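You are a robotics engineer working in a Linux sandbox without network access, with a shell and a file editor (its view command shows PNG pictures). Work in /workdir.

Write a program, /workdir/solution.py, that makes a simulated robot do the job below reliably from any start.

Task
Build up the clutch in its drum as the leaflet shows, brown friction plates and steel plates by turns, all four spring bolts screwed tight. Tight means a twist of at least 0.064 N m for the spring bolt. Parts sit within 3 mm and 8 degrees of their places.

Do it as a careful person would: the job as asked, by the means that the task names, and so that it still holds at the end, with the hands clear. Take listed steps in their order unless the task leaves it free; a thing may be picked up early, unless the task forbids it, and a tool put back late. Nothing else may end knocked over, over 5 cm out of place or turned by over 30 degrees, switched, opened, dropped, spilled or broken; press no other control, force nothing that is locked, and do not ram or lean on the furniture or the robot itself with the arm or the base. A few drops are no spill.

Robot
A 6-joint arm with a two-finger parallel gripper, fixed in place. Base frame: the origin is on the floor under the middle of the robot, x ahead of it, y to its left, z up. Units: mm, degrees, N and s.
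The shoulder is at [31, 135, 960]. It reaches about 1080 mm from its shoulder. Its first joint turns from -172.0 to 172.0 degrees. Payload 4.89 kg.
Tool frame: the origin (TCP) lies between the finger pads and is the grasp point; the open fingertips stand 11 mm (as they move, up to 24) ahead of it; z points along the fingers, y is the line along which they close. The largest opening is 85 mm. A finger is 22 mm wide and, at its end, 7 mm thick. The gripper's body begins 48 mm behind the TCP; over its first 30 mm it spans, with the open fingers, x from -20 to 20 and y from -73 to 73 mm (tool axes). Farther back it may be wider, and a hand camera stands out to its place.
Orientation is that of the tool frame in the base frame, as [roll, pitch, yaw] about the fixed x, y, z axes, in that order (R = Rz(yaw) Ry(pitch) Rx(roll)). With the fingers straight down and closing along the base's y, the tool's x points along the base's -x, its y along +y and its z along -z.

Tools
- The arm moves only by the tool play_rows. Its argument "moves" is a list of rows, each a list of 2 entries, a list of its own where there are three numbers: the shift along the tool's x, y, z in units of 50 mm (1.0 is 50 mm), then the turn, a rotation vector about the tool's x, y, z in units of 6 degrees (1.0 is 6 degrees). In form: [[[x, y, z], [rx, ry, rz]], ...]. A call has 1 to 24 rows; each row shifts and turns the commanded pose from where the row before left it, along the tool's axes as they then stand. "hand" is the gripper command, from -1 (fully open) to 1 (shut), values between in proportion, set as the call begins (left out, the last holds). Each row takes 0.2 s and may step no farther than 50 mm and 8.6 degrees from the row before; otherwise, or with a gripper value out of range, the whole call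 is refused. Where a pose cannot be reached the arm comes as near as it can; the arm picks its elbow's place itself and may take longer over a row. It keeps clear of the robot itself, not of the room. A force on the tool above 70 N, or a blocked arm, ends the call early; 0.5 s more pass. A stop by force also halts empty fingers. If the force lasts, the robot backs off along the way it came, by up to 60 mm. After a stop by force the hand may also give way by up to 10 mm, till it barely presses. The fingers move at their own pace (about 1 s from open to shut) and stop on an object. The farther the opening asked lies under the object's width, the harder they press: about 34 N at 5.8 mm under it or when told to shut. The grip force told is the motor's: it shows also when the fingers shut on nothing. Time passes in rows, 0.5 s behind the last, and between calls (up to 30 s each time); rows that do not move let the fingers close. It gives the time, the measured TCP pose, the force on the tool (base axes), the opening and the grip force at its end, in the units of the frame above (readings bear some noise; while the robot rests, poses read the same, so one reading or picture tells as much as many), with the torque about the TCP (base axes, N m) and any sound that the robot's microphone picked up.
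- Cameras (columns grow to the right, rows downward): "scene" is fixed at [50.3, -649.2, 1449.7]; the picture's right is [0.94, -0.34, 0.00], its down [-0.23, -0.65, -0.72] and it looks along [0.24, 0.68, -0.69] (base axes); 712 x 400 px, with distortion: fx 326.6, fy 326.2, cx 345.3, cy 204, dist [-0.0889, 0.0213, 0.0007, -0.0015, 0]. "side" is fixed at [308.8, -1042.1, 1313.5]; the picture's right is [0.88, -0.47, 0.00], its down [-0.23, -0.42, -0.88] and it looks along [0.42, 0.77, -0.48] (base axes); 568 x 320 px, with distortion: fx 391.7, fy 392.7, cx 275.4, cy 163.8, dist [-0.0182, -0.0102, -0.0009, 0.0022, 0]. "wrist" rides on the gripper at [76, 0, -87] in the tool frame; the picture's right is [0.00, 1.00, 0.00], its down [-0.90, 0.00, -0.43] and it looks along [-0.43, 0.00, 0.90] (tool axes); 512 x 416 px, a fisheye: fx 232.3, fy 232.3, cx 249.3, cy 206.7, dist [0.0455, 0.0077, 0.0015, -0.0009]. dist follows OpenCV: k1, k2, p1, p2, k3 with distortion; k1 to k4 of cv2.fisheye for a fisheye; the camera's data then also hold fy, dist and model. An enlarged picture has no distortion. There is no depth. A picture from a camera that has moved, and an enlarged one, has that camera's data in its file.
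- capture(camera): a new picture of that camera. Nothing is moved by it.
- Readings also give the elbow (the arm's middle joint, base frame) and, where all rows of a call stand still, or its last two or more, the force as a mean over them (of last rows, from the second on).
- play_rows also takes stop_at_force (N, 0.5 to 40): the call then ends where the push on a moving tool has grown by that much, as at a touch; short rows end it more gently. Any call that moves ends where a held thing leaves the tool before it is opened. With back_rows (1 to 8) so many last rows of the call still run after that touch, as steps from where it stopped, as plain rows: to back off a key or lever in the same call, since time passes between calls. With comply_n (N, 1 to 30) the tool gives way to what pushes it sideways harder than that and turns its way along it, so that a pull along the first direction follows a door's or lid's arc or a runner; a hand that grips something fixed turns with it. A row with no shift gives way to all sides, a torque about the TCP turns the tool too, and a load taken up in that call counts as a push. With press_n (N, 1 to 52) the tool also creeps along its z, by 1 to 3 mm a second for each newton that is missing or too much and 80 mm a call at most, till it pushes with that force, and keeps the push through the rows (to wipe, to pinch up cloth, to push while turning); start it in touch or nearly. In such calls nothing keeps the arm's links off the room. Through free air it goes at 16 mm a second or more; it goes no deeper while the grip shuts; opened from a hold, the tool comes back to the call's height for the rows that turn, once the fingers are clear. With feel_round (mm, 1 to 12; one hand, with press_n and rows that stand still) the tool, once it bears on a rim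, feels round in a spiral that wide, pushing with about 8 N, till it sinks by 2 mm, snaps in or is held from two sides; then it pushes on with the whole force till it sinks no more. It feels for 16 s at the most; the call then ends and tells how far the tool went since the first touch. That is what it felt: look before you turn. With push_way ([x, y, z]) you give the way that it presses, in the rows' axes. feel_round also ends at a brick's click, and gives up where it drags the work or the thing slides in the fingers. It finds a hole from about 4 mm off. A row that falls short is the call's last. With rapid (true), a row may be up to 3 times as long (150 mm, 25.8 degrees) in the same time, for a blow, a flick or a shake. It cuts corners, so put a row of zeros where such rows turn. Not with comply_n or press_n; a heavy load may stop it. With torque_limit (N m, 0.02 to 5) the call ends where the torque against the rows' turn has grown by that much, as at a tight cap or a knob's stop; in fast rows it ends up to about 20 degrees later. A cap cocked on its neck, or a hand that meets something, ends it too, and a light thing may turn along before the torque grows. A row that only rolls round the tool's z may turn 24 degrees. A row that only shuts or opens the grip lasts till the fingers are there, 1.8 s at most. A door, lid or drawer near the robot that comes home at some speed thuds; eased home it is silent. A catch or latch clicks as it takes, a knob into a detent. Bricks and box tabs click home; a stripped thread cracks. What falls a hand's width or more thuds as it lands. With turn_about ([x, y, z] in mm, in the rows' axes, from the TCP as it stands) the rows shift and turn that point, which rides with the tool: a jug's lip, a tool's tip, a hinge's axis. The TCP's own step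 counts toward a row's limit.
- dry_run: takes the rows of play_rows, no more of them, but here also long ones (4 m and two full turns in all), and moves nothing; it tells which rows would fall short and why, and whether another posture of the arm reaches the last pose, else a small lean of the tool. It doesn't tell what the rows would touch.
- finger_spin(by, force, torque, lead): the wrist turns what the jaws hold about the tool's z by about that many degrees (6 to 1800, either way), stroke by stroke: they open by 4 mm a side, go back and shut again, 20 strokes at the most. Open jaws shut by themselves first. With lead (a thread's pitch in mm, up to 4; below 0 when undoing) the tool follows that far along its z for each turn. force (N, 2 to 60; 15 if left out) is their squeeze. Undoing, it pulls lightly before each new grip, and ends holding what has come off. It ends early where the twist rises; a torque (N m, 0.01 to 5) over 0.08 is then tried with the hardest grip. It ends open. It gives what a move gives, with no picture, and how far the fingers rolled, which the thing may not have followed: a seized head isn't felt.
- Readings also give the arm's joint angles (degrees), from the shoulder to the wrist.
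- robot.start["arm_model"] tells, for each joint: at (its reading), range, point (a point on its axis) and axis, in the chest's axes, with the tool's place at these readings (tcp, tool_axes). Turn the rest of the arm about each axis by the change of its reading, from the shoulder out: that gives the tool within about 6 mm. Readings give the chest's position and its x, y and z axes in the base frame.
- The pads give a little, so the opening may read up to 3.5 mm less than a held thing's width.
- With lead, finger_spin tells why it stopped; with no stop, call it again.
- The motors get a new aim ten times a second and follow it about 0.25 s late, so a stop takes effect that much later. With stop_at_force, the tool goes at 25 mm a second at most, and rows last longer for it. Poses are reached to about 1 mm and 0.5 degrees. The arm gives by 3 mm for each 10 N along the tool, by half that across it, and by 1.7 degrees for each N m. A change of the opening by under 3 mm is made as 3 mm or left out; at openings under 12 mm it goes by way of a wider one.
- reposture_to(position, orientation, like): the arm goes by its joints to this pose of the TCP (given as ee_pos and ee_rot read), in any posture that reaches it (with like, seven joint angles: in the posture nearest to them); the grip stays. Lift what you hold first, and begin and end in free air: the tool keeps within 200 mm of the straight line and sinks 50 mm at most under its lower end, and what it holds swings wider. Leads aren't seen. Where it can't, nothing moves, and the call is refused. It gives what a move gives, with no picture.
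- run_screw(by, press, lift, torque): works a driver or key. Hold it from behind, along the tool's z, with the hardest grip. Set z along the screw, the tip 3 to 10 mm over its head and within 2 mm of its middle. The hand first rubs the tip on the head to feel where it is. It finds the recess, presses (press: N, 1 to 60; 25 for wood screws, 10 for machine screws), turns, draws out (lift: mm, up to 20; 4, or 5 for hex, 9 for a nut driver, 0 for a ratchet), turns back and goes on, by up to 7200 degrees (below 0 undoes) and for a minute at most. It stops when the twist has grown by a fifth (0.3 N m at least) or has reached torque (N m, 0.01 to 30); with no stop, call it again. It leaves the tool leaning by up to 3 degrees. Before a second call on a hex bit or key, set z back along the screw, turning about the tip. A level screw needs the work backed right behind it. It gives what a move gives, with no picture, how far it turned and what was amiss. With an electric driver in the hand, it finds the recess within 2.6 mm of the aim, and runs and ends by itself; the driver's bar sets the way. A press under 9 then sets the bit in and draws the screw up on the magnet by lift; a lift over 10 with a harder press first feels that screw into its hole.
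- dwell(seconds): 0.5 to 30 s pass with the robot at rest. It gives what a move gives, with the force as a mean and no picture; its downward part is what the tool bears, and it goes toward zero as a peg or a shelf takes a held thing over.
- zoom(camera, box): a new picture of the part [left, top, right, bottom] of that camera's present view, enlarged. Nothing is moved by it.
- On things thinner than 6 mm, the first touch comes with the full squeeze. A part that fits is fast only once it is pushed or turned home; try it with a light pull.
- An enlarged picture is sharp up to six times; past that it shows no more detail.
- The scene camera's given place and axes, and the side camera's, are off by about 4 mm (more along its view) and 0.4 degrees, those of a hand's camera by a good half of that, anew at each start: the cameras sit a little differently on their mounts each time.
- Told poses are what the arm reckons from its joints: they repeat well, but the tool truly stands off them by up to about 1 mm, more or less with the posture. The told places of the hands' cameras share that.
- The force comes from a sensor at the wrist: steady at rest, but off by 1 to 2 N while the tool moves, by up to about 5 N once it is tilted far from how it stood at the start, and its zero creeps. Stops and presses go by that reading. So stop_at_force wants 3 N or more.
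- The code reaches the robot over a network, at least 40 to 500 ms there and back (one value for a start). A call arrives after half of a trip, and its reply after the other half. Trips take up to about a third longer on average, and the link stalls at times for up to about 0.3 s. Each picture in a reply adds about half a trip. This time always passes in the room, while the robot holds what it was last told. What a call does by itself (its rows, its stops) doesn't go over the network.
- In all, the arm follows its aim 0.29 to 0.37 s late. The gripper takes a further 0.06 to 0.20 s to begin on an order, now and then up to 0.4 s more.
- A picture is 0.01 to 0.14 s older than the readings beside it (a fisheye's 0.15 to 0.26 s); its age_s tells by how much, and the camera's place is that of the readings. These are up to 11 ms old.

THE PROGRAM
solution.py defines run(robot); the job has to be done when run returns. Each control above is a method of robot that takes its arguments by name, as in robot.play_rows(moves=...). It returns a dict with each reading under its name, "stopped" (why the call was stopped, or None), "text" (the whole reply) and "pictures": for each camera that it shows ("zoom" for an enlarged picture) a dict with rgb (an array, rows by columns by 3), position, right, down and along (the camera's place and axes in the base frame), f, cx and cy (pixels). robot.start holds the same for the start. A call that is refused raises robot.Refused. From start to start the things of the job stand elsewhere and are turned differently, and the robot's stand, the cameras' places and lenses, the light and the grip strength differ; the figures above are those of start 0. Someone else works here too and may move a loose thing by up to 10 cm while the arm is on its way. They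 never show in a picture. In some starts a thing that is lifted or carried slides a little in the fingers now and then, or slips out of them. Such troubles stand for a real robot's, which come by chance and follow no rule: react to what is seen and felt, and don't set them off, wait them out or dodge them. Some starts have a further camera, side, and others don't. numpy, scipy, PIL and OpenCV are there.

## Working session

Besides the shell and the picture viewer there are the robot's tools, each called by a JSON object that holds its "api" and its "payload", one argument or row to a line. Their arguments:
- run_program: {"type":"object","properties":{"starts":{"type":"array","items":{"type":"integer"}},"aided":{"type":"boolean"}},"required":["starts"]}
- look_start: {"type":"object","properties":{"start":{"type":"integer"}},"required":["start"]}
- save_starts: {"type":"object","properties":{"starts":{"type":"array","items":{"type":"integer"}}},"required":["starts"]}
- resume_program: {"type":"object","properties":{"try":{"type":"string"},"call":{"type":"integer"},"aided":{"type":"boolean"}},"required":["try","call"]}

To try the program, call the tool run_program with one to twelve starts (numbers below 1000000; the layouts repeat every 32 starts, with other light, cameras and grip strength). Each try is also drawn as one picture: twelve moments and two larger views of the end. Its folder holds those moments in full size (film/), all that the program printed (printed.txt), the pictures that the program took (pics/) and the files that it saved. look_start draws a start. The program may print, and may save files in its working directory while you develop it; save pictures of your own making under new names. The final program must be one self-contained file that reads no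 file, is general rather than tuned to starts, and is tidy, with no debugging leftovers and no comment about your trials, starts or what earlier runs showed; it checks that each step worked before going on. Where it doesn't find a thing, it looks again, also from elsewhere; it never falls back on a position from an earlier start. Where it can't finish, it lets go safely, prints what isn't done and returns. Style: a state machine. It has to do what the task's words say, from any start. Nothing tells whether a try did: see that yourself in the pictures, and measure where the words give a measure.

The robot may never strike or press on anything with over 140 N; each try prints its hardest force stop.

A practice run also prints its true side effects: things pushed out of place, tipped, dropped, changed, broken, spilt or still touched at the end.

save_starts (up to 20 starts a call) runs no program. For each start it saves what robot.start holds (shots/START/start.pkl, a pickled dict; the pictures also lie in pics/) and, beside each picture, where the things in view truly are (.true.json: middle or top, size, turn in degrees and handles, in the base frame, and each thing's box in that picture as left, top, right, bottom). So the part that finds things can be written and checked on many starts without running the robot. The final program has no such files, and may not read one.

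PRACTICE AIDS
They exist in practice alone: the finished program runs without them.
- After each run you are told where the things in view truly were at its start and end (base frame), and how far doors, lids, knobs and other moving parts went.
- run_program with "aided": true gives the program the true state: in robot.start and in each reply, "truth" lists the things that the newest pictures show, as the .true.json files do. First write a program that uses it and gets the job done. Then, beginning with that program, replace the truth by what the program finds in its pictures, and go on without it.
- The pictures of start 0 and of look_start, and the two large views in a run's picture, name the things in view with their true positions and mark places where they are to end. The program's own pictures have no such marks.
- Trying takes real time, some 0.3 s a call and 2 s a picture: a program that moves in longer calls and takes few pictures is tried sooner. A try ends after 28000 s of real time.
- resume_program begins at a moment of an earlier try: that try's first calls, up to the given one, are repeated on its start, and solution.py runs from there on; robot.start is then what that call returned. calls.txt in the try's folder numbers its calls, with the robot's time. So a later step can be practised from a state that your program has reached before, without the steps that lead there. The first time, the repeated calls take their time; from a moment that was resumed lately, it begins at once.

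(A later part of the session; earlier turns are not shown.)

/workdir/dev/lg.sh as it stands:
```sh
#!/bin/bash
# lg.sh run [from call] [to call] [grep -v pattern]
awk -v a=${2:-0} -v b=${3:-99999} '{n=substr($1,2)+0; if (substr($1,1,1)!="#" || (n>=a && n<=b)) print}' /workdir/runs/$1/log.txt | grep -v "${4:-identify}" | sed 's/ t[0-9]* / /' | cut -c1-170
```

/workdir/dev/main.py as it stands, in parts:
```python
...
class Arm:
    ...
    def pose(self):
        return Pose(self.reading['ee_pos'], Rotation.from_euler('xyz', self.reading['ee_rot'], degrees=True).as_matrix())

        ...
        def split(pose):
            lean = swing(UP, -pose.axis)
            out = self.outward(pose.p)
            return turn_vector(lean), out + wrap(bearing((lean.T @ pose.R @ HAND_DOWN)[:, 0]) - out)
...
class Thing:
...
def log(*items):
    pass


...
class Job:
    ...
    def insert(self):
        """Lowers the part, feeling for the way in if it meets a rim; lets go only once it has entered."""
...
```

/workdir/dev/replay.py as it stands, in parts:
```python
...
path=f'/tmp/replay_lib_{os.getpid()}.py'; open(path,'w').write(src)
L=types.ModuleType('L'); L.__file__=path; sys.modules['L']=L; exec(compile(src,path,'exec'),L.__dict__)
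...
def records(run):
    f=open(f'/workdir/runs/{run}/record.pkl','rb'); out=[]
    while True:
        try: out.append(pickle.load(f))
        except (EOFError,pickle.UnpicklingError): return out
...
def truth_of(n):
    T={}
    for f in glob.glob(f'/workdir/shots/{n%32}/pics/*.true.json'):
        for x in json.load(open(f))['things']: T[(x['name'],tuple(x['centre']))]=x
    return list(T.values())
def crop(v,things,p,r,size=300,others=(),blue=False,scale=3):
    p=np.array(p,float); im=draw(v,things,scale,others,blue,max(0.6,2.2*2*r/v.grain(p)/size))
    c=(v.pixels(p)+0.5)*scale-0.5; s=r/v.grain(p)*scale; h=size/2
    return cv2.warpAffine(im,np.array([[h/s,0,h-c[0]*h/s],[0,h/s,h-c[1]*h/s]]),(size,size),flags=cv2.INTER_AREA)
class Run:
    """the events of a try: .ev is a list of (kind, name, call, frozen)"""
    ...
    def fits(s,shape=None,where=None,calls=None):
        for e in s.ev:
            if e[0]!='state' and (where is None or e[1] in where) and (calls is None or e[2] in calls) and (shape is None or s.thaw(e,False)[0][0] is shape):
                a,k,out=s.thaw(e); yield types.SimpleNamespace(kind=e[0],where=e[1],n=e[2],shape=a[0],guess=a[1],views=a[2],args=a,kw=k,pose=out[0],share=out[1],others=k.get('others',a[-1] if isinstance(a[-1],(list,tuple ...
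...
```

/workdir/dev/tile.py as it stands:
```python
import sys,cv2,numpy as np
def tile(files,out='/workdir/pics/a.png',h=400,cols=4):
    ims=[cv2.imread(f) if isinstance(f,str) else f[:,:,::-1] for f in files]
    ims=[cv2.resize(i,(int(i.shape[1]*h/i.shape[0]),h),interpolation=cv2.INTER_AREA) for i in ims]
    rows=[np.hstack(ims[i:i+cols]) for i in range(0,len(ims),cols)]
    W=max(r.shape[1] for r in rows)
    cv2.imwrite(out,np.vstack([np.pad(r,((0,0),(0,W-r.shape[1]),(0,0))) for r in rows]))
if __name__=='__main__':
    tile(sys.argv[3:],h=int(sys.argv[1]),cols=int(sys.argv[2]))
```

```bash
cd /workdir; python3 dev/odd.py 020_start32 -q -n60 | cut -c1-220
```

```text
== 020_start32
#45 held washer [-0.1 -0.7 1.4] [-0.5 -1.9 0.0] 0.97
#174 choose <pressure [791.4 -446.6 768.5] y18 t0.2> True 0.02
#183 aside 0.96 P[665.4 -446.7 757.1][0.0 0.0 23.6]
#219 held friction [0.3 -0.4 0.2] [-0.4 -1.3 0.4] 0.08
#219 slid [1.0 -0.7 8.8] [-2.1 -8.7 0.1] 0.16
#219 dropped None P[818.7 -216.7 856.0][-31.6 -176.5 -0.2]
#328 spring insert True 20.02 [0.4 -0.8 20.0] [-1.0 0.3 0.9]
#330 felt [1.0 1.3 -2.5] [-1.0 0.4 1.9]
#352 spring insert True 21.66 [0.8 -0.1 21.7] [-0.7 0.2 0.3]
#354 felt [-1.5 0.3 -2.6] [7.8 1.1 6.6]
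#410 bolt insert False 4.39 [-0.0 -0.5 4.4] [0.4 1.0 7.8]
#412 felt [-0.6 0.8 -1.4] [-0.3 -0.0 0.9]
#465 choose <bolt [583.2 -317.0 749.9] y-171 t112.9> True 56.59
#478 aside 2.24 P[628.9 -137.8 741.6][50.0 46.1 -103.2]
#497 held bolt [0.5 -0.0 -0.1] [0.0 1.8 4.8] 0.32
#497 slid [-6.2 -0.5 8.5] [0.0 0.6 7.4] 0.63
#508 verify bolt [0.7 -4.4 -5.5] 5.23 99.38 0.32
#508 verify wide [-9.7 -11.2 15.3] 9.96 106.64 0.28
#518 on clutch <bolt [839.3 -236.0 814.1] y45 t25.1> 0.39
#526 choose <bolt [971.9 -185.8 743.3] y16 t59.7> True 72.61
#531 locate <bolt [971.1 -186.3 744.6] y17 t50.9> [-0.8 -0.5 1.3] 0.17
#545 on clutch <bolt [839.8 -236.2 813.6] y15 t24.0> 0.39
#657 on clutch <bolt [840.1 -234.5 811.8] y45 t19.6> 0.47
#756 GiveUp: no bolt was found
END #758 t2011 cpu 282.91
```

```bash
cd /workdir; dev/lg.sh 020_start32 455 560 | cut -c1-200; echo; dev/lg.sh 020_start32 195 260; ls runs/020_start32 runs/020_start32/film
```

```text
#457 on head False [0.5 -0.0 -0.3]
#458 spin TWIST 100.00 [-0.7 0.2 -0.7]
#465 screwed [0.3 -0.1 5.5] 1.16 0.73
#465 hub -0.40 0.00
#465 choose <bolt [583.2 -317.0 749.9] y-171 t112.9> True 56.59
#470 locate <bolt [583.4 -316.5 750.0] y-172 t114.6> [0.2 0.5 0.1] 0.64
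#470 again <bolt [583.4 -316.5 750.0] y-172 t114.6> 0.64
#470 grasp lean 51.50 entry 30 cost 28.67 
#476 down False 0.33 [-0.1 0.1 0.4]
#477 gripped 20.70 35.60
#478 aside 2.24 P[628.9 -137.8 741.6][50.0 46.1 -103.2]
#483 choose <bolt [626.3 -147.9 747.7] y-115 t57.5> False 16.85
#488 locate <bolt [627.0 -148.4 746.4] y-117 t53.4> [0.7 -0.5 -1.3] 0.75
#488 grasp lean 41.67 entry 21.00 cost 5.73 
#493 down False -0.32 [0.1 0.4 -0.0]
#494 gripped 12.10 35.80
#495 carry 0.78 [838.2 -234.2 827.4]
#497 held bolt [0.5 -0.0 -0.1] [0.0 1.8 4.8] 0.32
#497 slid [-6.2 -0.5 8.5] [0.0 0.6 7.4] 0.63
#497 carry 0.85 [838.2 -234.2 827.4]
#499 held bolt [0.1 -0.0 -0.2] [0.0 -0.1 0.3] 0.59
#499 place [0.2 -0.0 0.0] 0.93
#501 insert False -0.48 [-0.0 -0.1 -0.5] [-0.3 0.0 1.0]
#508 verify bolt [0.7 -4.4 -5.5] 5.23 99.38 0.32
#508 verify wide [-9.7 -11.2 15.3] 9.96 106.64 0.28
#518 on clutch <bolt [839.3 -236.0 814.1] y45 t25.1> 0.39
#526 choose <bolt [971.9 -185.8 743.3] y16 t59.7> True 72.61
#531 locate <bolt [971.1 -186.3 744.6] y17 t50.9> [-0.8 -0.5 1.3] 0.17
#531 again <bolt [979.1 -180.0 734.6] y-9 t53.6> 0.19
#545 on clutch <bolt [839.8 -236.2 813.6] y15 t24.0> 0.39

#195 down False -0.01 [0.4 0.1 -0.0]
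#196 gripped 71.60 0.00
#197 carry 0.29 [820.0 -215.7 807.9]
#199 held steel [-0.2 -0.9 -1.8] [0.0 0.1 -0.0] 0.85
#199 place [-0.0 -0.2 -0.1] 0.71
#201 insert False -0.03 [0.0 1.0 -0.0] [-1.1 0.7 0.4]
#208 verify steel [0.5 -0.6 -0.3] 0.13 -0.14 0.90
#208 hub 0.18 0.84
#208 choose <friction [691.1 202.7 758.9] y22 t0.8> False 2.12
#211 locate <friction [691.4 203.2 758.4] y22 t0.1> [0.3 0.5 -0.6] 0.73
#211 grasp lean 0.06 entry 68.30 cost 2.00 
#215 down False 1.03 [0.4 -0.8 1.0]
#216 gripped 78.90 0.60
#217 carry 0.06 [820.0 -215.7 805.3]
#219 held friction [0.3 -0.4 0.2] [-0.4 -1.3 0.4] 0.08
#219 slid [1.0 -0.7 8.8] [-2.1 -8.7 0.1] 0.16
#219 dropped None P[818.7 -216.7 856.0][-31.6 -176.5 -0.2]
#227 choose <friction [691.7 200.5 758.3] y21 t0.2> False 7.41
#230 locate <friction [691.7 200.5 758.2] y21 t0.0> [-0.0 -0.0 -0.1] 0.72
#230 grasp lean 0.01 entry 68.30 cost 2.00 
#234 down False 0.18 [0.4 -0.4 0.2]
#235 gripped 78.00 0.20
#236 carry 0.06 [820.0 -215.7 808.7]
#238 held friction [-0.5 -1.0 -0.7] [0.4 -0.3 0.7] 0.64
#238 place [-0.0 -0.0 -0.0] 0.72
#240 insert False -0.49 [0.1 -0.1 -0.5] [-0.8 0.0 0.9]
#247 verify friction [0.0 0.3 -0.2] 0.12 -0.04 0.70
#247 hub 0.03 0.82
#247 choose <pressure [665.0 -446.7 766.9] y24 t0.4> False 0.22
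#250 locate <pressure [664.5 -447.1 766.8] y24 t0.1> [-0.5 -0.4 -0.1] 1.00
#250 grasp lean 0.10 entry 29.80 cost 0.00 
#254 down False 0.60 [0.1 -0.2 0.6]
#255 gripped 20.70 35.90
#256 carry 9.22 [820.0 -215.7 804.9]
#258 held pressure [0.7 -0.8 0.1] [-0.1 0.1 0.0] 0.92
#258 place [0.1 -0.1 -0.0] 0.64
#260 insert False 0.16 [0.1 -0.1 0.2] [-0.7 -0.3 2.0]
runs/020_start32:
calls.txt
events.pkl
film
film.png
log.txt
pics
printed.txt
record.pkl
solution.py

runs/020_start32/film:
00_0s.png
01_60s.png
02_120s.png
03_195s.png
04_309s.png
05_485s.png
06_680s.png
07_890s.png
08_1103s.png
09_1362s.png
10_1689s.png
11_2011s.png
```

```bash
cd /workdir; cat > /tmp/a.py <<'E'
import sys; sys.path.insert(0,'/workdir/dev')
from replay import *
R=Run('020_start32')
ims=[]
for f in R.fits(calls=[488,497,499]):
    print(f.kind,f.where,f.n,f.shape.name,round(f.share,2))
    if f.shape is L.BOLT:
        for v in f.views:
            ims.append(crop(v,[L.Thing(f.shape,f.pose)],f.pose(f.shape.middle),30,400))
            ims.append(crop(v,[],f.pose(f.shape.middle),30,400))
print(len(ims))
ims=ims[:12]
while len(ims)%4: ims.append(ims[0]*0)
cv2.imwrite('/workdir/pics/a.png',cv2.cvtColor(np.vstack([np.hstack(ims[i:i+4]) for i in range(0,len(ims),4)]),cv2.COLOR_RGB2BGR))
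E
python3 /tmp/a.py
```

```text
fit locate 488 bolt 0.75
fit measure_held 497 bolt 0.32
fit best_fit 497 bolt 0.6
fit best_fit 497 bolt 0.63
fit best_fit 497 bolt 0.51
fit measure_held 499 bolt 0.59
fit align 499 post 0.93
14
```

View /workdir/pics/a.png

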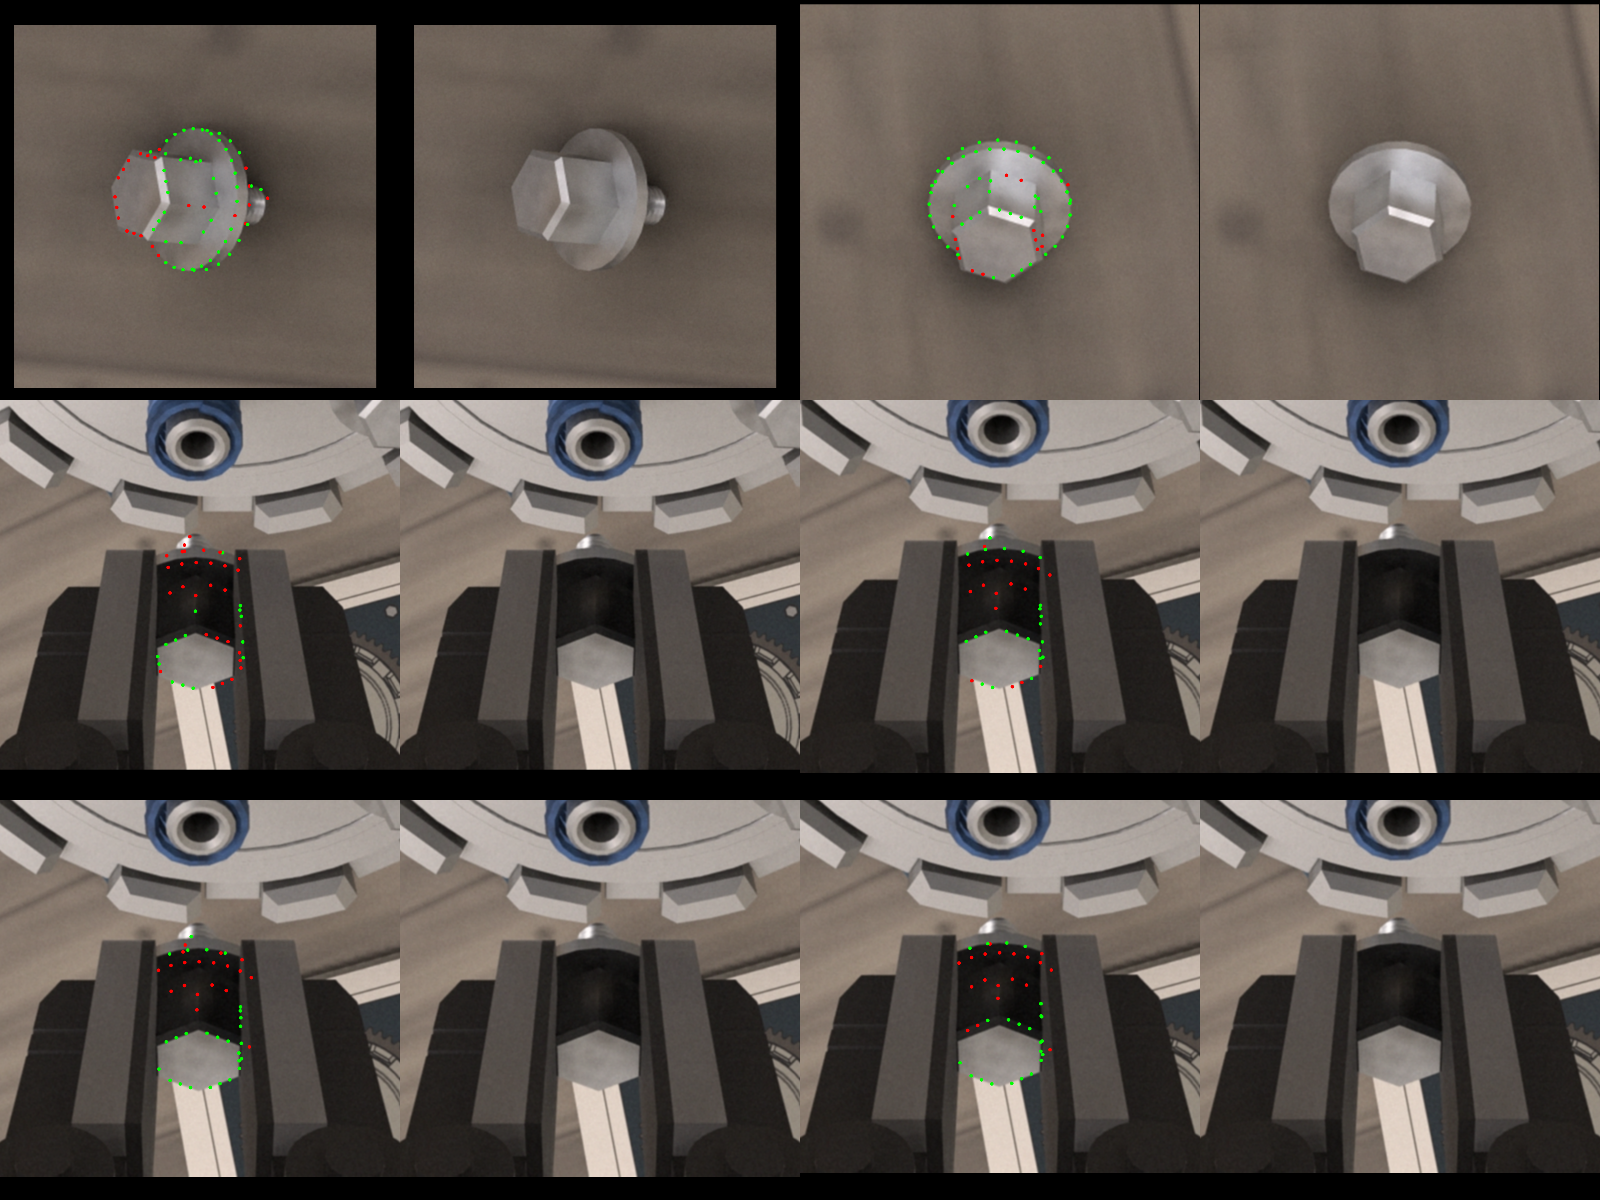

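```bash
cd /workdir; python3 dev/odd.py 020_start163 020_start196 020_start70 -q -n50 | cut -c1-160
```

```text
== 020_start163
#58 settle [-0.1 0.5 0.9] [0.8 -0.1 2.3]
#59 settled [0.6 -0.6 -0.5] [-0.4 0.6 0.5]
#185 verify friction [0.0 0.1 -0.4] 0.58 -0.05 0.54
#185 choose <pressure [789.3 -334.4 767.6] y27 t6.9> True 0.28
#194 aside 2.37 P[719.1 -474.8 758.8][0.0 0.0 24.2]
#289 spring insert True 22.00 [-0.4 0.0 22.0] [0.0 0.4 1.3]
#291 felt [-0.3 -0.8 12.4] [1.1 1.0 0.8]
#292 felt on [-0.2 -0.7 11.9] [1.5 1.5 0.2]
#333 STOPPED stopped in row 3: the held thing left the tool; the commanded pose is now the measured one
#333 dropped stopped in row 3: the held thing left the tool; the commanded pose is now the measured one P[661.0 -156.8 804.9]
#363 choose <spring [769.7 -4.9 747.7] y179 t87.8> False 26.27
#377 choose <spring [768.9 -5.8 748.9] y-176 t95.1> False 34.70
#390 choose <spring [769.0 -6.3 748.8] y175 t94.7> False 37.22
#403 choose <spring [769.0 -6.8 749.0] y169 t94.5> False 45.25
#416 choose <spring [769.1 -7.3 749.1] y169 t94.5> False 49.05
#429 choose <spring [769.3 -7.6 749.1] y171 t94.6> False 55.05
#442 choose <spring [769.2 -8.8 748.8] y167 t94.5> False 58.88
#455 choose <spring [769.1 -9.5 749.1] y160 t94.8> False 63.81
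#465 spring down True 12.14 [-7.2 5.1 8.4]
#466 choose <spring [769.5 -9.7 748.6] y160 t95.3> False 64.87
#475 spring down True 28.08 [-17.3 -11.8 18.8]
#476 choose <spring [769.1 -9.9 748.9] y156 t94.7> False 64.78
#486 spring down True 10.51 [-5.5 5.2 7.4]
#487 choose <spring [769.3 -9.7 748.8] y153 t95.3> False 68.54
#501 held spring [-0.7 -0.7 0.6] [0.1 2.6 0.1] 0.78
#501 spring place [0.0 0.0 0.0] 0.00
#503 spring insert False 3.03 [-0.1 -0.2 3.0] [0.5 -0.9 8.4]
#505 felt [0.3 -0.5 -10.8] [1.4 -0.1 3.8]
#632 locate <bolt [728.7 -76.6 763.6] y9 t15.3> [0.2 -2.0 2.6] 0.07
#637 choose <bolt [736.0 -107.5 759.1] y-56 t113.5> True 33.93
#649 aside 20.22 P[700.3 -19.1 755.5][-85.9 87.0 55.8]
#655 choose <bolt [700.2 -8.5 750.9] y90 t114.2> True 25.04
#666 aside 16.57 P[700.6 0.9 755.5][-87.5 85.9 56.8]
#667 STOPPED stopped in row 5: the held thing left the tool; the commanded pose is now the measured one
#667 dropped stopped in row 5: the held thing left the tool; the commanded pose is now the measured one P[699.8 15.1 820.4][1
#680 locate <bolt [700.1 6.5 749.9] y27 t3.3> [0.0 -0.2 -0.0] 0.05
#693 locate <bolt [699.1 5.7 750.0] y61 t0.9> [-0.8 -0.9 0.4] 0.54
#718 locate <bolt [700.3 4.2 749.9] y54 t1.1> [0.7 -0.3 0.2] 0.58
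#731 locate <bolt [700.0 4.2 750.3] y3 t2.2> [-0.3 -0.0 0.4] 0.55
#769 locate <bolt [699.8 2.5 750.0] y11 t1.2> [-0.5 -0.8 0.1] 0.59
#777 GiveUp: the bolt could not be fitted
END #779 t1917 cpu 390.22
== 020_start196
#48 washer insert True 6.34 [0.0 0.0 6.3] [-0.1 0.1 0.0]
#55 verify washer [0.3 2.0 -0.1] 0.03 -0.00 0.06
#55 verify wide [10.4 28.0 -0.1] 0.33 54.96 0.98
#55 choose <washer [719.8 -349.2 780.4] y0 t0.3> False 57.99
#67 choose <washer [719.6 -349.6 781.0] y0 t0.3> False 57.73
#79 choose <washer [719.1 -349.2 780.9] y0 t0.3> False 62.09
#90 choose <washer [719.2 -349.0 780.9] y0 t0.3> False 62.97
#99 STOPPED stopped in row 1: the force on the tool passed its limit at 70 N (the readings are from after the stop); the c
#101 choose <washer [719.4 -349.1 780.9] y0 t0.3> False 69.11
#112 choose <washer [719.4 -349.4 781.2] y0 t0.4> False 68.73
#123 choose <washer [718.8 -349.0 781.2] y0 t0.4> False 65.22
#131 washer down True -0.96 [0.1 -0.4 -1.0]
#135 choose <washer [719.3 -349.2 780.9] y0 t0.3> False 74.64
#146 choose <washer [717.1 -348.2 780.9] y0 t0.3> False 74.41
#154 washer down True -0.79 [-0.2 -0.1 -0.8]
#158 choose <washer [715.6 -347.9 780.9] y0 t0.3> False 73.37
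#165 washer down True -0.82 [0.1 -0.4 -0.8]
#169 choose <washer [715.2 -347.7 780.9] y0 t0.3> False 80.96
#172 GiveUp: the washer could not be fitted
END #174 t404 cpu 81.41
== 020_start70
#48 STOPPED stopped in row 4: the held thing left the tool; the commanded pose is now the measured one
#48 dropped stopped in row 4: the held thing left the tool; the commanded pose is now the measured one P[617.8 -231.1 848.3][
#69 locate <washer [520.4 -245.9 740.6] y0 t1.8> [0.1 -3.6 -6.0] 0.99
#74 washer down True 0.18 [-0.6 -0.0 0.2]
#76 STOPPED stopped in row 1: the held thing left the tool; the commanded pose is now the measured one
#78 choose <washer [520.4 -245.9 740.6] y0 t1.8> False 36.81
#87 STOPPED stopped in row 1: the held thing left the tool; the commanded pose is now the measured one
#89 choose <washer [520.8 -249.2 740.9] y0 t0.1> False 40.51
#92 locate <washer [520.8 -256.9 741.4] y0 t0.1> [0.0 -7.7 0.5] 1.00
#96 washer down True -0.61 [-0.5 0.8 -0.6]
#100 choose <washer [520.8 -256.9 741.4] y0 t0.1> False 45.49
#107 washer down True -0.92 [-0.3 -0.0 -0.9]
#111 choose <washer [520.7 -259.7 741.6] y0 t0.3> False 50.49
#118 washer down True -1.21 [0.2 0.6 -1.2]
#122 choose <washer [520.7 -262.8 741.6] y0 t0.4> False 55.49
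#125 locate <washer [520.9 -267.3 741.5] y0 t0.6> [0.1 -4.5 -0.1] 1.00
#129 washer down True -0.80 [-0.4 0.1 -0.8]
#133 choose <washer [520.9 -267.3 741.5] y0 t0.6> False 55.50
#136 locate <washer [520.8 -270.9 741.7] y0 t0.6> [-0.1 -3.6 0.3] 0.97
#140 washer down True -1.18 [0.3 -0.3 -1.2]
#142 STOPPED stopped in row 1: the held thing left the tool; the commanded pose is now the measured one
#144 choose <washer [520.8 -270.9 741.7] y0 t0.6> False 60.50
#147 locate <washer [521.2 -276.0 741.9] y0 t0.7> [0.3 -5.1 0.2] 0.98
#153 STOPPED stopped in row 1: the held thing left the tool; the commanded pose is now the measured one
#155 choose <washer [521.2 -276.0 741.9] y0 t0.7> False 55.50
#158 locate <washer [521.3 -280.4 741.8] y0 t0.4> [0.1 -4.4 -0.1] 1.00
#166 choose <washer [521.3 -280.4 741.8] y0 t0.4> False 60.51
#169 locate <washer [521.2 -285.6 741.7] y0 t0.2> [-0.1 -5.2 -0.1] 1.00
#173 washer down True -1.01 [0.4 -0.1 -1.0]
#177 GiveUp: the washer could not be fitted
END #179 t307 cpu 24.04
```

```bash
cd /workdir; cat > /tmp/b.py <<'E'
import sys; sys.path.insert(0,'/workdir/dev')
from replay import *
for n in range(16):
    T=truth_of(n)
    s=[]
    for x in T:
        if any(k in x['name'] for k in('bolt','spring','washer')): s.append(f"{x['name'].split()[-1] if 'bolt' not in x['name'] else 'bolt'}@{x['centre'][2]:.0f}"+(f"t{x.get('tilt')}" if x.get('tilt') else ''))
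    print(n,' '.join(sorted(s)))
print(T[0])
E
python3 /tmp/b.py
```

```text
0 bolt@765 bolt@765 spring@751 spring@759 spring@760 spring@760 washer@758
1 bolt@752 bolt@765 spring@751 spring@755t57 spring@759 spring@760 washer@758
2 bolt@765 bolt@765 spring@749t90 spring@759 spring@760 spring@760 washer@758
3 bolt@761 bolt@765 spring@749t90 spring@751 spring@760 spring@760 washer@758
4 bolt@765 bolt@765 spring@759 spring@759 spring@760 spring@760 washer@758
5 bolt@765 bolt@765 spring@751 spring@760 spring@760 spring@760t3 washer@758
6 bolt@765 bolt@765 spring@755t51 spring@760 spring@760 spring@760 washer@758
7 bolt@761 bolt@765 spring@749t90 spring@760 spring@760 spring@760 washer@758
8 bolt@765 bolt@765 spring@749t90 spring@759 spring@759 spring@760 washer@758
9 bolt@765 bolt@765 spring@749t90 spring@749t90 spring@760 spring@760 washer@758
10 bolt@765 bolt@765 spring@749t90 spring@751 spring@760 spring@760 washer@758
11 bolt@765 bolt@765 spring@759 spring@760 spring@760 spring@760 washer@758
12 bolt@750t114 bolt@765 spring@749t90 spring@760 spring@760 spring@760 washer@758
13 bolt@765 bolt@765 spring@751 spring@759 spring@760 spring@760 washer@758
14 bolt@765 bolt@765 spring@751 spring@760 spring@760 spring@760 washer@758
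15 bolt@765 bolt@765 spring@751 spring@753t66 spring@760 spring@760 washer@758
{'name': 'bronze thrust washer', 'centre': [590.0, -259.0, 758.0], 'size': [38.0, 38.0, 2.0], 'yaw': -82.0, 'tilt': 0, 'foot_top_z': [757.0, 759.0], 'box': [357, 223, 373, 237]}
```

```bash
cd /workdir; ls runs | tr '\n' ' '; cat > /tmp/b.py <<'E'
import sys; sys.path.insert(0,'/workdir/dev')
from replay import *
for n in (0,1,3,7,12):
    for x in truth_of(n):
        if 'bolt' in x['name']: print(n,x)
E
python3 /tmp/b.py; for r in runs/01[4-6]_* runs/020_*; do echo $r $(grep -a "choose <bolt" $r/log.txt | head -6 | sed 's/.*<bolt \[[-0-9. ]* \([0-9]*\)\.[0-9]\] y[-0-9]* t\([0-9]*\).*/\1t\2/') ; done
```

```text
002_start0 003_start0 004_start0 005_start0 006_start0 007_start0 008_start0 009_start0 010_start1 010_start2 010_start3 010_start4 010_start5 010_start9 011_start0 011_start4 012_start0 012_start1 012_start12 012_start15 012_start2 012_start3 013_start1 013_start15 013_start2 013_start3 014_start0 014_start1 014_start12 014_start15 014_start2 014_start4 014_start5 014_start9 015_start12 016_start106 016_start32 016_start34 016_start37 016_start41 016_start44 016_start47 016_start70 016_start71 016_start72 017_start32 018_start37 019_start70 020_start106 020_start107 020_start141 020_start142 020_start163 020_start196 020_start32 020_start37 020_start41 020_start44 020_start70 020_start72 0 {'name': 'spring bolt', 'centre': [655.0, -236.0, 765.0], 'size': [21.0, 21.0, 24.0], 'yaw': -90.0, 'tilt': 0, 'foot_top_z': [753.0, 777.0], 'box': [494, 229, 502, 237]}
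0 {'name': 'spring bolt', 'centre': [655.0, -281.0, 765.0], 'size': [21.0, 21.0, 24.0], 'yaw': -90.0, 'tilt': 0, 'foot_top_z': [753.0, 777.0], 'box': [505, 241, 513, 248]}
1 {'name': 'spring bolt', 'centre': [689.0, -205.0, 752.0], 'size': [21.0, 21.0, 24.0], 'yaw': -180.0, 'tilt': 0, 'foot_top_z': [740.0, 764.0], 'box': [372, 215, 380, 224]}
1 {'name': 'spring bolt', 'centre': [655.0, -281.0, 765.0], 'size': [21.0, 21.0, 24.0], 'yaw': -90.0, 'tilt': 0, 'foot_top_z': [753.0, 777.0], 'box': [391, 234, 400, 244]}
3 {'name': 'spring bolt', 'centre': [728.0, -73.0, 761.0], 'size': [21.0, 21.0, 24.0], 'yaw': -169.0, 'tilt': 0, 'foot_top_z': [749.0, 773.0], 'box': [413, 219, 421, 229]}
3 {'name': 'spring bolt', 'centre': [702.0, -133.0, 765.0], 'size': [21.0, 21.0, 24.0], 'yaw': -89.0, 'tilt': 0, 'foot_top_z': [753.0, 777.0], 'box': [419, 234, 429, 242]}
7 {'name': 'spring bolt', 'centre': [694.0, -99.0, 765.0], 'size': [21.0, 21.0, 24.0], 'yaw': -78.0, 'tilt': 0, 'foot_top_z': [753.0, 777.0], 'box': [212, 230, 219, 236]}
7 {'name': 'spring bolt', 'centre': [726.0, -128.0, 761.0], 'size': [21.0, 21.0, 24.0], 'yaw': 5.0, 'tilt': 0, 'foot_top_z': [749.0, 773.0], 'box': [226, 226, 232, 232]}
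12 {'name': 'spring bolt', 'centre': [645.0, -235.0, 750.0], 'size': [21.0, 21.0, 24.0], 'yaw': -83.0, 'tilt': 114, 'foot_top_z': [732.0, 768.0], 'box': [379, 133, 391, 143]}
12 {'name': 'spring bolt', 'centre': [655.0, -331.0, 765.0], 'size': [21.0, 21.0, 24.0], 'yaw': -90.0, 'tilt': 0, 'foot_top_z': [753.0, 777.0], 'box': [405, 162, 416, 173]}
runs/014_start0 765t3 765t2 766t2 764t2 765t3 765t2
runs/014_start1 751t2 765t3 765t2 765t2
runs/014_start12
runs/014_start15
runs/014_start2
runs/014_start4 764t3 764t3 764t3 764t3
runs/014_start5 764t3 764t3 764t2 764t1 764t2 764t1
runs/014_start9
runs/015_start12
runs/016_start106
runs/016_start32 763t3
runs/016_start34 751t3 763t2 764t2 763t2 840t15
runs/016_start37 760t0 764t3 764t3 764t3
runs/016_start41
runs/016_start44
runs/016_start47 760t3 764t2 764t3 764t3
runs/016_start70 751t2 764t3 764t3 764t2
runs/016_start71 764t2 764t3 764t3 760t4
runs/016_start72
runs/020_start106 751t2 752t5 764t3 765t3
runs/020_start107 750t3 751t3 763t3 762t3
runs/020_start141 765t4 762t12 764t3 764t4
runs/020_start142 765t3 764t2 765t3 764t3
runs/020_start163 751t3 764t3 751t2 760t2 761t0 759t113
runs/020_start196
runs/020_start32 763t3 763t3 763t2 749t112 747t57 743t59
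runs/020_start37 760t3 764t2 764t3 763t2
runs/020_start41 763t3 764t2 764t3 751t3
runs/020_start44 750t2 764t2 752t3 764t3 750t112 750t114
runs/020_start70
runs/020_start72 752t2 764t2 765t4 764t4
```

```bash
cd /workdir; dev/lg.sh 020_start163 326 404 | cut -c1-140; echo ...; dev/lg.sh 020_start163 487 515 | cut -c1-140;  echo ...; dev/lg.sh 020_start163 637 705 | cut -c1-140
```

```text
#327 locate <spring [661.3 -157.0 759.8] y-11 t0.5> [0.1 -0.0 -0.6] 0.99
#327 grasp lean 0.49 entry 28 cost 0.00 
#331 down False 0.18 [-0.3 0.1 0.2]
#332 gripped 18.70 6.10
#333 STOPPED stopped in row 3: the held thing left the tool; the commanded pose is now the measured one
#333 dropped stopped in row 3: the held thing left the tool; the commanded pose is now the measured one P[661.0 -156.8 804.9][127.6 126.5 1.
#341 choose <spring [661.5 -156.7 760.5] y11 t1.3> False 9.74
#346 locate <spring [661.4 -156.8 760.0] y11 t0.6> [-0.1 -0.0 -0.5] 0.99
#346 grasp lean 0.58 entry 28 cost 0.00 
#350 down False -0.30 [0.0 0.1 -0.3]
#351 gripped 18.40 5.60
#352 carry 0.62 [851.4 -84.9 810.5]
#354 held spring [0.0 -0.7 0.3] [-0.0 0.5 -0.0] 0.69
#354 place [-0.2 -0.1 -0.0] 1.00
#356 insert False -0.74 [-0.0 0.1 -0.7] [0.6 0.7 1.6]
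#363 verify spring [-0.5 -0.5 -0.2] 0.15 0.07 0.94
#363 hub -0.24 0.85
#363 choose <spring [769.7 -4.9 747.7] y179 t87.8> False 26.27
#369 locate <spring [768.4 -5.8 749.4] y-179 t87.7> [-1.3 -0.9 1.8] 0.69
#369 again <spring [768.9 -5.8 748.9] y-12 t84.9> 0.85
#369 grasp lean 39.13 entry 28 cost 20.87 
#374 down False -0.22 [0.1 -0.3 -0.2]
#375 gripped 17.60 4.80
#377 choose <spring [768.9 -5.8 748.9] y-176 t95.1> False 34.70
#382 locate <spring [769.0 -6.3 748.8] y175 t94.7> [0.2 -0.5 -0.1] 0.77
#382 grasp lean 38.69 entry 28 cost 15.87 
#387 down False 0.09 [0.4 0.0 0.4]
#388 gripped 17.60 4.70
#390 choose <spring [769.0 -6.3 748.8] y175 t94.7> False 37.22
#395 locate <spring [769.0 -6.8 749.0] y169 t94.5> [0.0 -0.5 0.2] 0.78
#395 grasp lean 38.67 entry 28 cost 20.87 
#400 down False 0.35 [-0.1 -0.0 0.4]
#401 gripped 18.00 4.70
#403 choose <spring [769.0 -6.8 749.0] y169 t94.5> False 45.25
...
#487 choose <spring [769.3 -9.7 748.8] y153 t95.3> False 68.54
#492 locate <spring [769.5 -9.9 748.8] y159 t94.8> [0.2 -0.2 -0.0] 0.79
#492 grasp lean 38.80 entry 28 cost 20.87 
#497 down False 0.28 [-0.1 0.5 0.3]
#498 gripped 17.60 6.40
#499 carry 19.37 [888.2 -85.1 818.0]
#501 held spring [-0.7 -0.7 0.6] [0.1 2.6 0.1] 0.78
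#501 place [0.0 0.0 0.0] 0.00
#503 insert False 3.03 [-0.1 -0.2 3.0] [0.5 -0.9 8.4]
#505 felt [0.3 -0.5 -10.8] [1.4 -0.1 3.8]
#512 verify spring [1.0 0.4 -0.0] 0.67 0.16 0.98
#512 hub -0.30 0.87
#512 choose <bolt [619.6 -135.6 751.5] y20 t3.5> False 0.24
...
#637 choose <bolt [736.0 -107.5 759.1] y-56 t113.5> True 33.93
#642 locate <bolt [735.9 -107.4 759.9] y-59 t114.3> [-0.1 0.1 0.8] 0.63
#642 again <bolt [735.9 -107.4 759.9] y-59 t114.3> 0.63
#642 grasp lean 26.27 entry 30 cost 24.67 
#647 down False 0.09 [-0.1 0.2 0.2]
#648 gripped 20.90 21.70
#649 aside 20.22 P[700.3 -19.1 755.5][-85.9 87.0 55.8]
#655 choose <bolt [700.2 -8.5 750.9] y90 t114.2> True 25.04
#660 locate <bolt [700.1 -9.7 750.5] y90 t113.6> [-0.1 -1.2 -0.4] 0.69
#660 grasp lean 9.55 entry 30 cost 20.00 
#664 down False -0.18 [0.6 -0.6 -0.1]
#665 gripped 20.90 22.20
#666 aside 16.57 P[700.6 0.9 755.5][-87.5 85.9 56.8]
#667 STOPPED stopped in row 5: the held thing left the tool; the commanded pose is now the measured one
#667 dropped stopped in row 5: the held thing left the tool; the commanded pose is now the measured one P[699.8 15.1 820.4][121.1 123.1 -10.
#675 choose <bolt [700.0 6.6 749.9] y24 t14.2> False 1.10
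#680 locate <bolt [700.1 6.5 749.9] y27 t3.3> [0.0 -0.2 -0.0] 0.05
#680 again <bolt [699.9 6.6 749.6] y58 t0.5> 0.57
#680 grasp lean 0.00 entry 21.00 cost 0.00 
#685 down False -0.31 [0.0 -0.9 -0.3]
#686 gripped 5.60 20.30
#688 choose <bolt [699.9 6.6 749.6] y58 t0.0> False 0.44
#693 locate <bolt [699.1 5.7 750.0] y61 t0.9> [-0.8 -0.9 0.4] 0.54
#693 again <bolt [699.1 5.7 750.0] y51 t1.1> 0.59
#693 grasp lean 0.00 entry 21.00 cost 0.00 
#697 down False -0.06 [0.1 -0.3 -0.1]
#698 gripped 5.60 19.70
#700 choose <bolt [699.2 5.7 750.0] y51 t0.0> False 3.86
#705 locate <bolt [699.5 4.5 749.7] y47 t1.7> [0.3 -1.2 -0.3] 0.60
#705 again <bolt [699.5 4.5 749.7] y47 t1.7> 0.60
#705 grasp lean 0.00 entry 21.00 cost 1.67 
```

```bash
cd /workdir; cat > /tmp/a.py <<'E'
import sys; sys.path.insert(0,'/workdir/dev')
from replay import *
R=Run('020_start163')
ims=[]
for f in R.fits(where=['locate']):
    if f.kind=='fit' and (360<f.n<385 or 640<f.n<700):
        print(f.kind,f.where,f.n,f.shape.name,round(f.share,2))
        for v in f.views:
            ims.append(crop(v,[L.Thing(f.shape,f.pose)],f.pose(f.shape.middle),32,330))
print(len(ims))
ims=ims[:12]
while len(ims)%4: ims.append(ims[0]*0)
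cv2.imwrite('/workdir/pics/a.png',cv2.cvtColor(np.vstack([np.hstack(ims[i:i+4]) for i in range(0,len(ims),4)]),cv2.COLOR_RGB2BGR))
E
python3 /tmp/a.py
```

```text
fit locate 369 spring 0.69
fit locate 382 spring 0.77
fit locate 642 bolt 0.63
fit locate 660 bolt 0.69
fit locate 680 bolt 0.05
fit locate 693 bolt 0.54
12
```

View /workdir/pics/a.png

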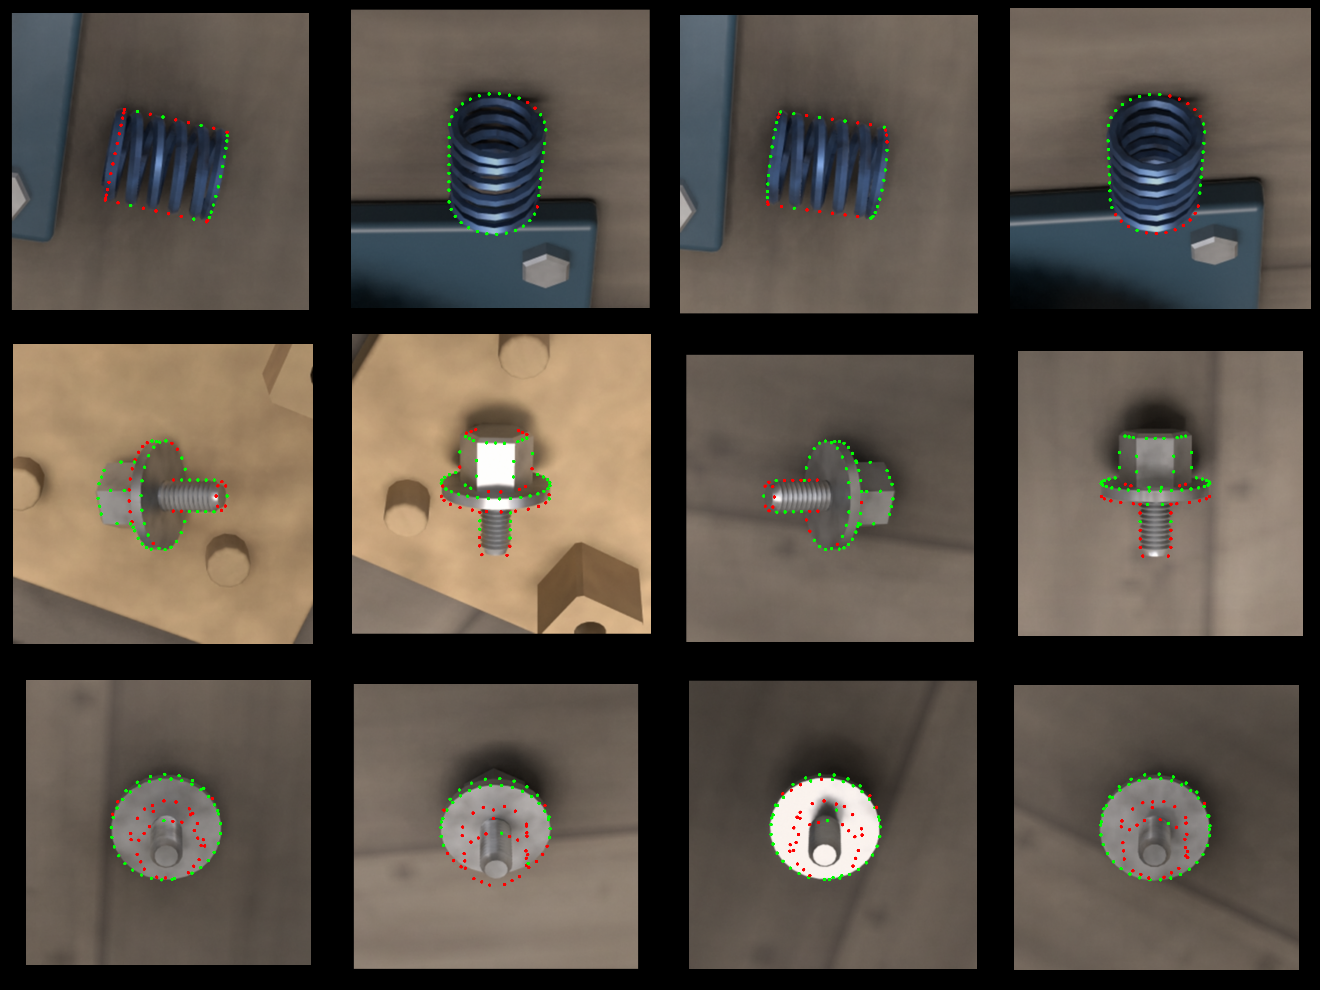

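```bash
cd /workdir; dev/lg.sh 020_start196 36 70 | cut -c1-140; cat > /tmp/b.py <<'E'
import sys; sys.path.insert(0,'/workdir/dev')
from replay import *
rec=records('020_start196')
for i in range(41,50):
    n,k,r=rec[i]
    print(i,n,len(k.get('moves',[])),{a:b for a,b in k.items() if a!='moves'},r.get('time_s'),r.get('ee_pos'),r.get('opening'),r.get('grasp_force'),r.get('ft_force'),r.get('stopped'))
import re,collections
D=collections.defaultdict(list)
for f in sorted(glob.glob('/workdir/runs/020_*/log.txt')+glob.glob('/workdir/runs/016_*/log.txt')):
    cur=None
    for l in open(f):
        w=l.split()
        if len(w)>3 and w[2]=='choose': cur=w[3][1:]
        if len(w)>3 and w[2]=='held' and float(w[-1])>0.5:
            v=np.array(re.findall(r'\[([-\d. ]+)\]',l)[0].split(),float); D[w[3]].append((v[2],f.split('/')[-2][:3]+f.split('start')[-1].split('/')[0]))
        if len(w)>3 and w[2]=='gripped' and cur in('spring','washer'): D['g'+cur].append((float(w[4]),w[3]))
for k,v in D.items():
    v.sort(); print(k,len(v),v[:3],v[len(v)//2],v[-5:])
E
python3 /tmp/b.py | cut -c1-260
```

```text
#37 locate <washer [545.9 -243.2 758.1] y0 t0.6> [-0.2 0.7 0.5] 1.00
#37 grasp lean 0.60 entry 47 cost 0.00 
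#42 down False 0.71 [-0.3 -0.2 0.7]
#43 gripped 37.10 23.00
#44 carry 0.05 [709.4 -377.2 782.7]
#46 held washer [-0.5 1.0 0.8] [0.5 -0.8 0.0] 1.00
#46 place [-0.2 0.0 0.2] 0.85
#48 insert True 6.34 [0.0 0.0 6.3] [-0.1 0.1 0.0]
#55 verify washer [0.3 2.0 -0.1] 0.03 -0.00 0.06
#55 verify wide [10.4 28.0 -0.1] 0.33 54.96 0.98
#55 choose <washer [719.8 -349.2 780.4] y0 t0.3> False 57.99
#59 locate <washer [719.6 -349.6 781.0] y0 t0.3> [-0.1 -0.4 0.7] 1.00
#59 grasp lean 0.32 entry 42 cost 25 flush
#63 down False -1.08 [0.1 -0.6 -1.1]
#65 gripped 31.00 0.70
#67 choose <washer [719.6 -349.6 781.0] y0 t0.3> False 57.73
#70 locate <washer [719.1 -349.2 780.9] y0 t0.3> [-0.5 0.4 -0.1] 1.00
#70 grasp lean 0.27 entry 42 cost 25 flush
41 play_rows 7 {'stop_at_force': 5} 103.1 [546.5, -242.9, 795.0] 47.2 0.0 [0.3, -0.1, 0.3] None
42 play_rows 7 {'stop_at_force': 5} 105.4 [545.8, -243.6, 778.2] 47.2 0.1 [0.5, 0.1, 0.4] None
43 play_rows 1 {'hand': 0.2941176470588235} 107.6 [545.7, -243.5, 778.2] 37.1 23.0 [0.2, 0.5, 0.5] None
44 play_rows 3 {} 109.1 [545.7, -243.5, 800.3] 37.1 23.0 [0.1, 0.0, -0.1] None
45 play_rows 13 {} 112.7 [709.3, -377.0, 844.9] 37.1 23.5 [0.1, 0.6, 0.1] None
46 zoom 0 {'camera': 'wrist', 'box': [132, 119, 362, 348]} None None None None None None
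47 play_rows 4 {'stop_at_force': 8} 114.9 [707.7, -377.8, 838.4] 37.1 23.6 [0.2, 0.1, 0.2] None
48 play_rows 13 {'stop_at_force': 8} 117.5 [708.0, -377.5, 810.2] 29.2 0.1 [-0.1, 0.1, 0.0] stopped in row 10: the held thing left the tool; the commanded pose is now the measured one
49 play_rows 1 {'hand': -0.03529411764705892} 119.1 [708.1, -377.4, 810.2] 44.3 0.0 [-0.3, 0.1, 0.6] None
gwasher 44 [(0.0, '29.70'), (0.0, '29.70'), (0.0, '30.00')] (17.0, '35.20') [(34.1, '37.10'), (35.1, '37.60'), (35.7, '37.60'), (42.6, '37.70'), (42.6, '38.00')]
washer 22 [(np.float64(-0.2), '01644'), (np.float64(-0.2), '01647'), (np.float64(0.4), '01671')] (np.float64(1.0), '01637') [(np.float64(1.4), '020106'), (np.float64(1.4), '02032'), (np.float64(1.4), '02037'), (np.float64(1.5), '01632'), (np.float64(1.6), '016
hub 22 [(np.float64(-0.5), '01647'), (np.float64(-0.4), '02044'), (np.float64(-0.3), '020142')] (np.float64(-0.0), '020141') [(np.float64(0.2), '020106'), (np.float64(0.2), '02037'), (np.float64(0.3), '02041'), (np.float64(0.3), '02072'), (np.float64(0.4), '02
friction 77 [(np.float64(-2.6), '01641'), (np.float64(-2.5), '01632'), (np.float64(-2.5), '01670')] (np.float64(-1.0), '02041') [(np.float64(0.0), '01634'), (np.float64(0.0), '02037'), (np.float64(0.3), '01672'), (np.float64(0.5), '01632'), (np.float64(0.6), '
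steel 57 [(np.float64(-2.6), '020141'), (np.float64(-2.2), '01634'), (np.float64(-2.2), '020106')] (np.float64(-1.6), '01670') [(np.float64(-1.3), '02041'), (np.float64(-1.3), '02072'), (np.float64(-1.2), '01672'), (np.float64(-1.2), '020142'), (np.float64(-0.
pressure 21 [(np.float64(-0.6), '02044'), (np.float64(-0.2), '020163'), (np.float64(-0.1), '01634')] (np.float64(0.1), '01641') [(np.float64(0.3), '02041'), (np.float64(0.3), '02072'), (np.float64(0.6), '02037'), (np.float64(1.8), '02072'), (np.float64(3.1), '
gspring 94 [(4.2, '17.60'), (4.3, '17.60'), (4.3, '18.00')] (17.8, '17.50') [(21.1, '18.90'), (21.2, '17.70'), (21.3, '18.70'), (21.3, '18.90'), (23.6, '18.80')]
spring 72 [(np.float64(-0.8), '02032'), (np.float64(-0.5), '01644'), (np.float64(-0.5), '020141')] (np.float64(0.1), '02037') [(np.float64(0.6), '020163'), (np.float64(0.6), '02032'), (np.float64(0.6), '02032'), (np.float64(0.6), '02041'), (np.float64(0.7), '0
bolt 57 [(np.float64(-0.8), '01671'), (np.float64(-0.7), '02044'), (np.float64(-0.6), '02044')] (np.float64(-0.0), '020163') [(np.float64(0.4), '020142'), (np.float64(0.5), '02037'), (np.float64(0.6), '01637'), (np.float64(0.7), '020142'), (np.float64(0.7), '0
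```

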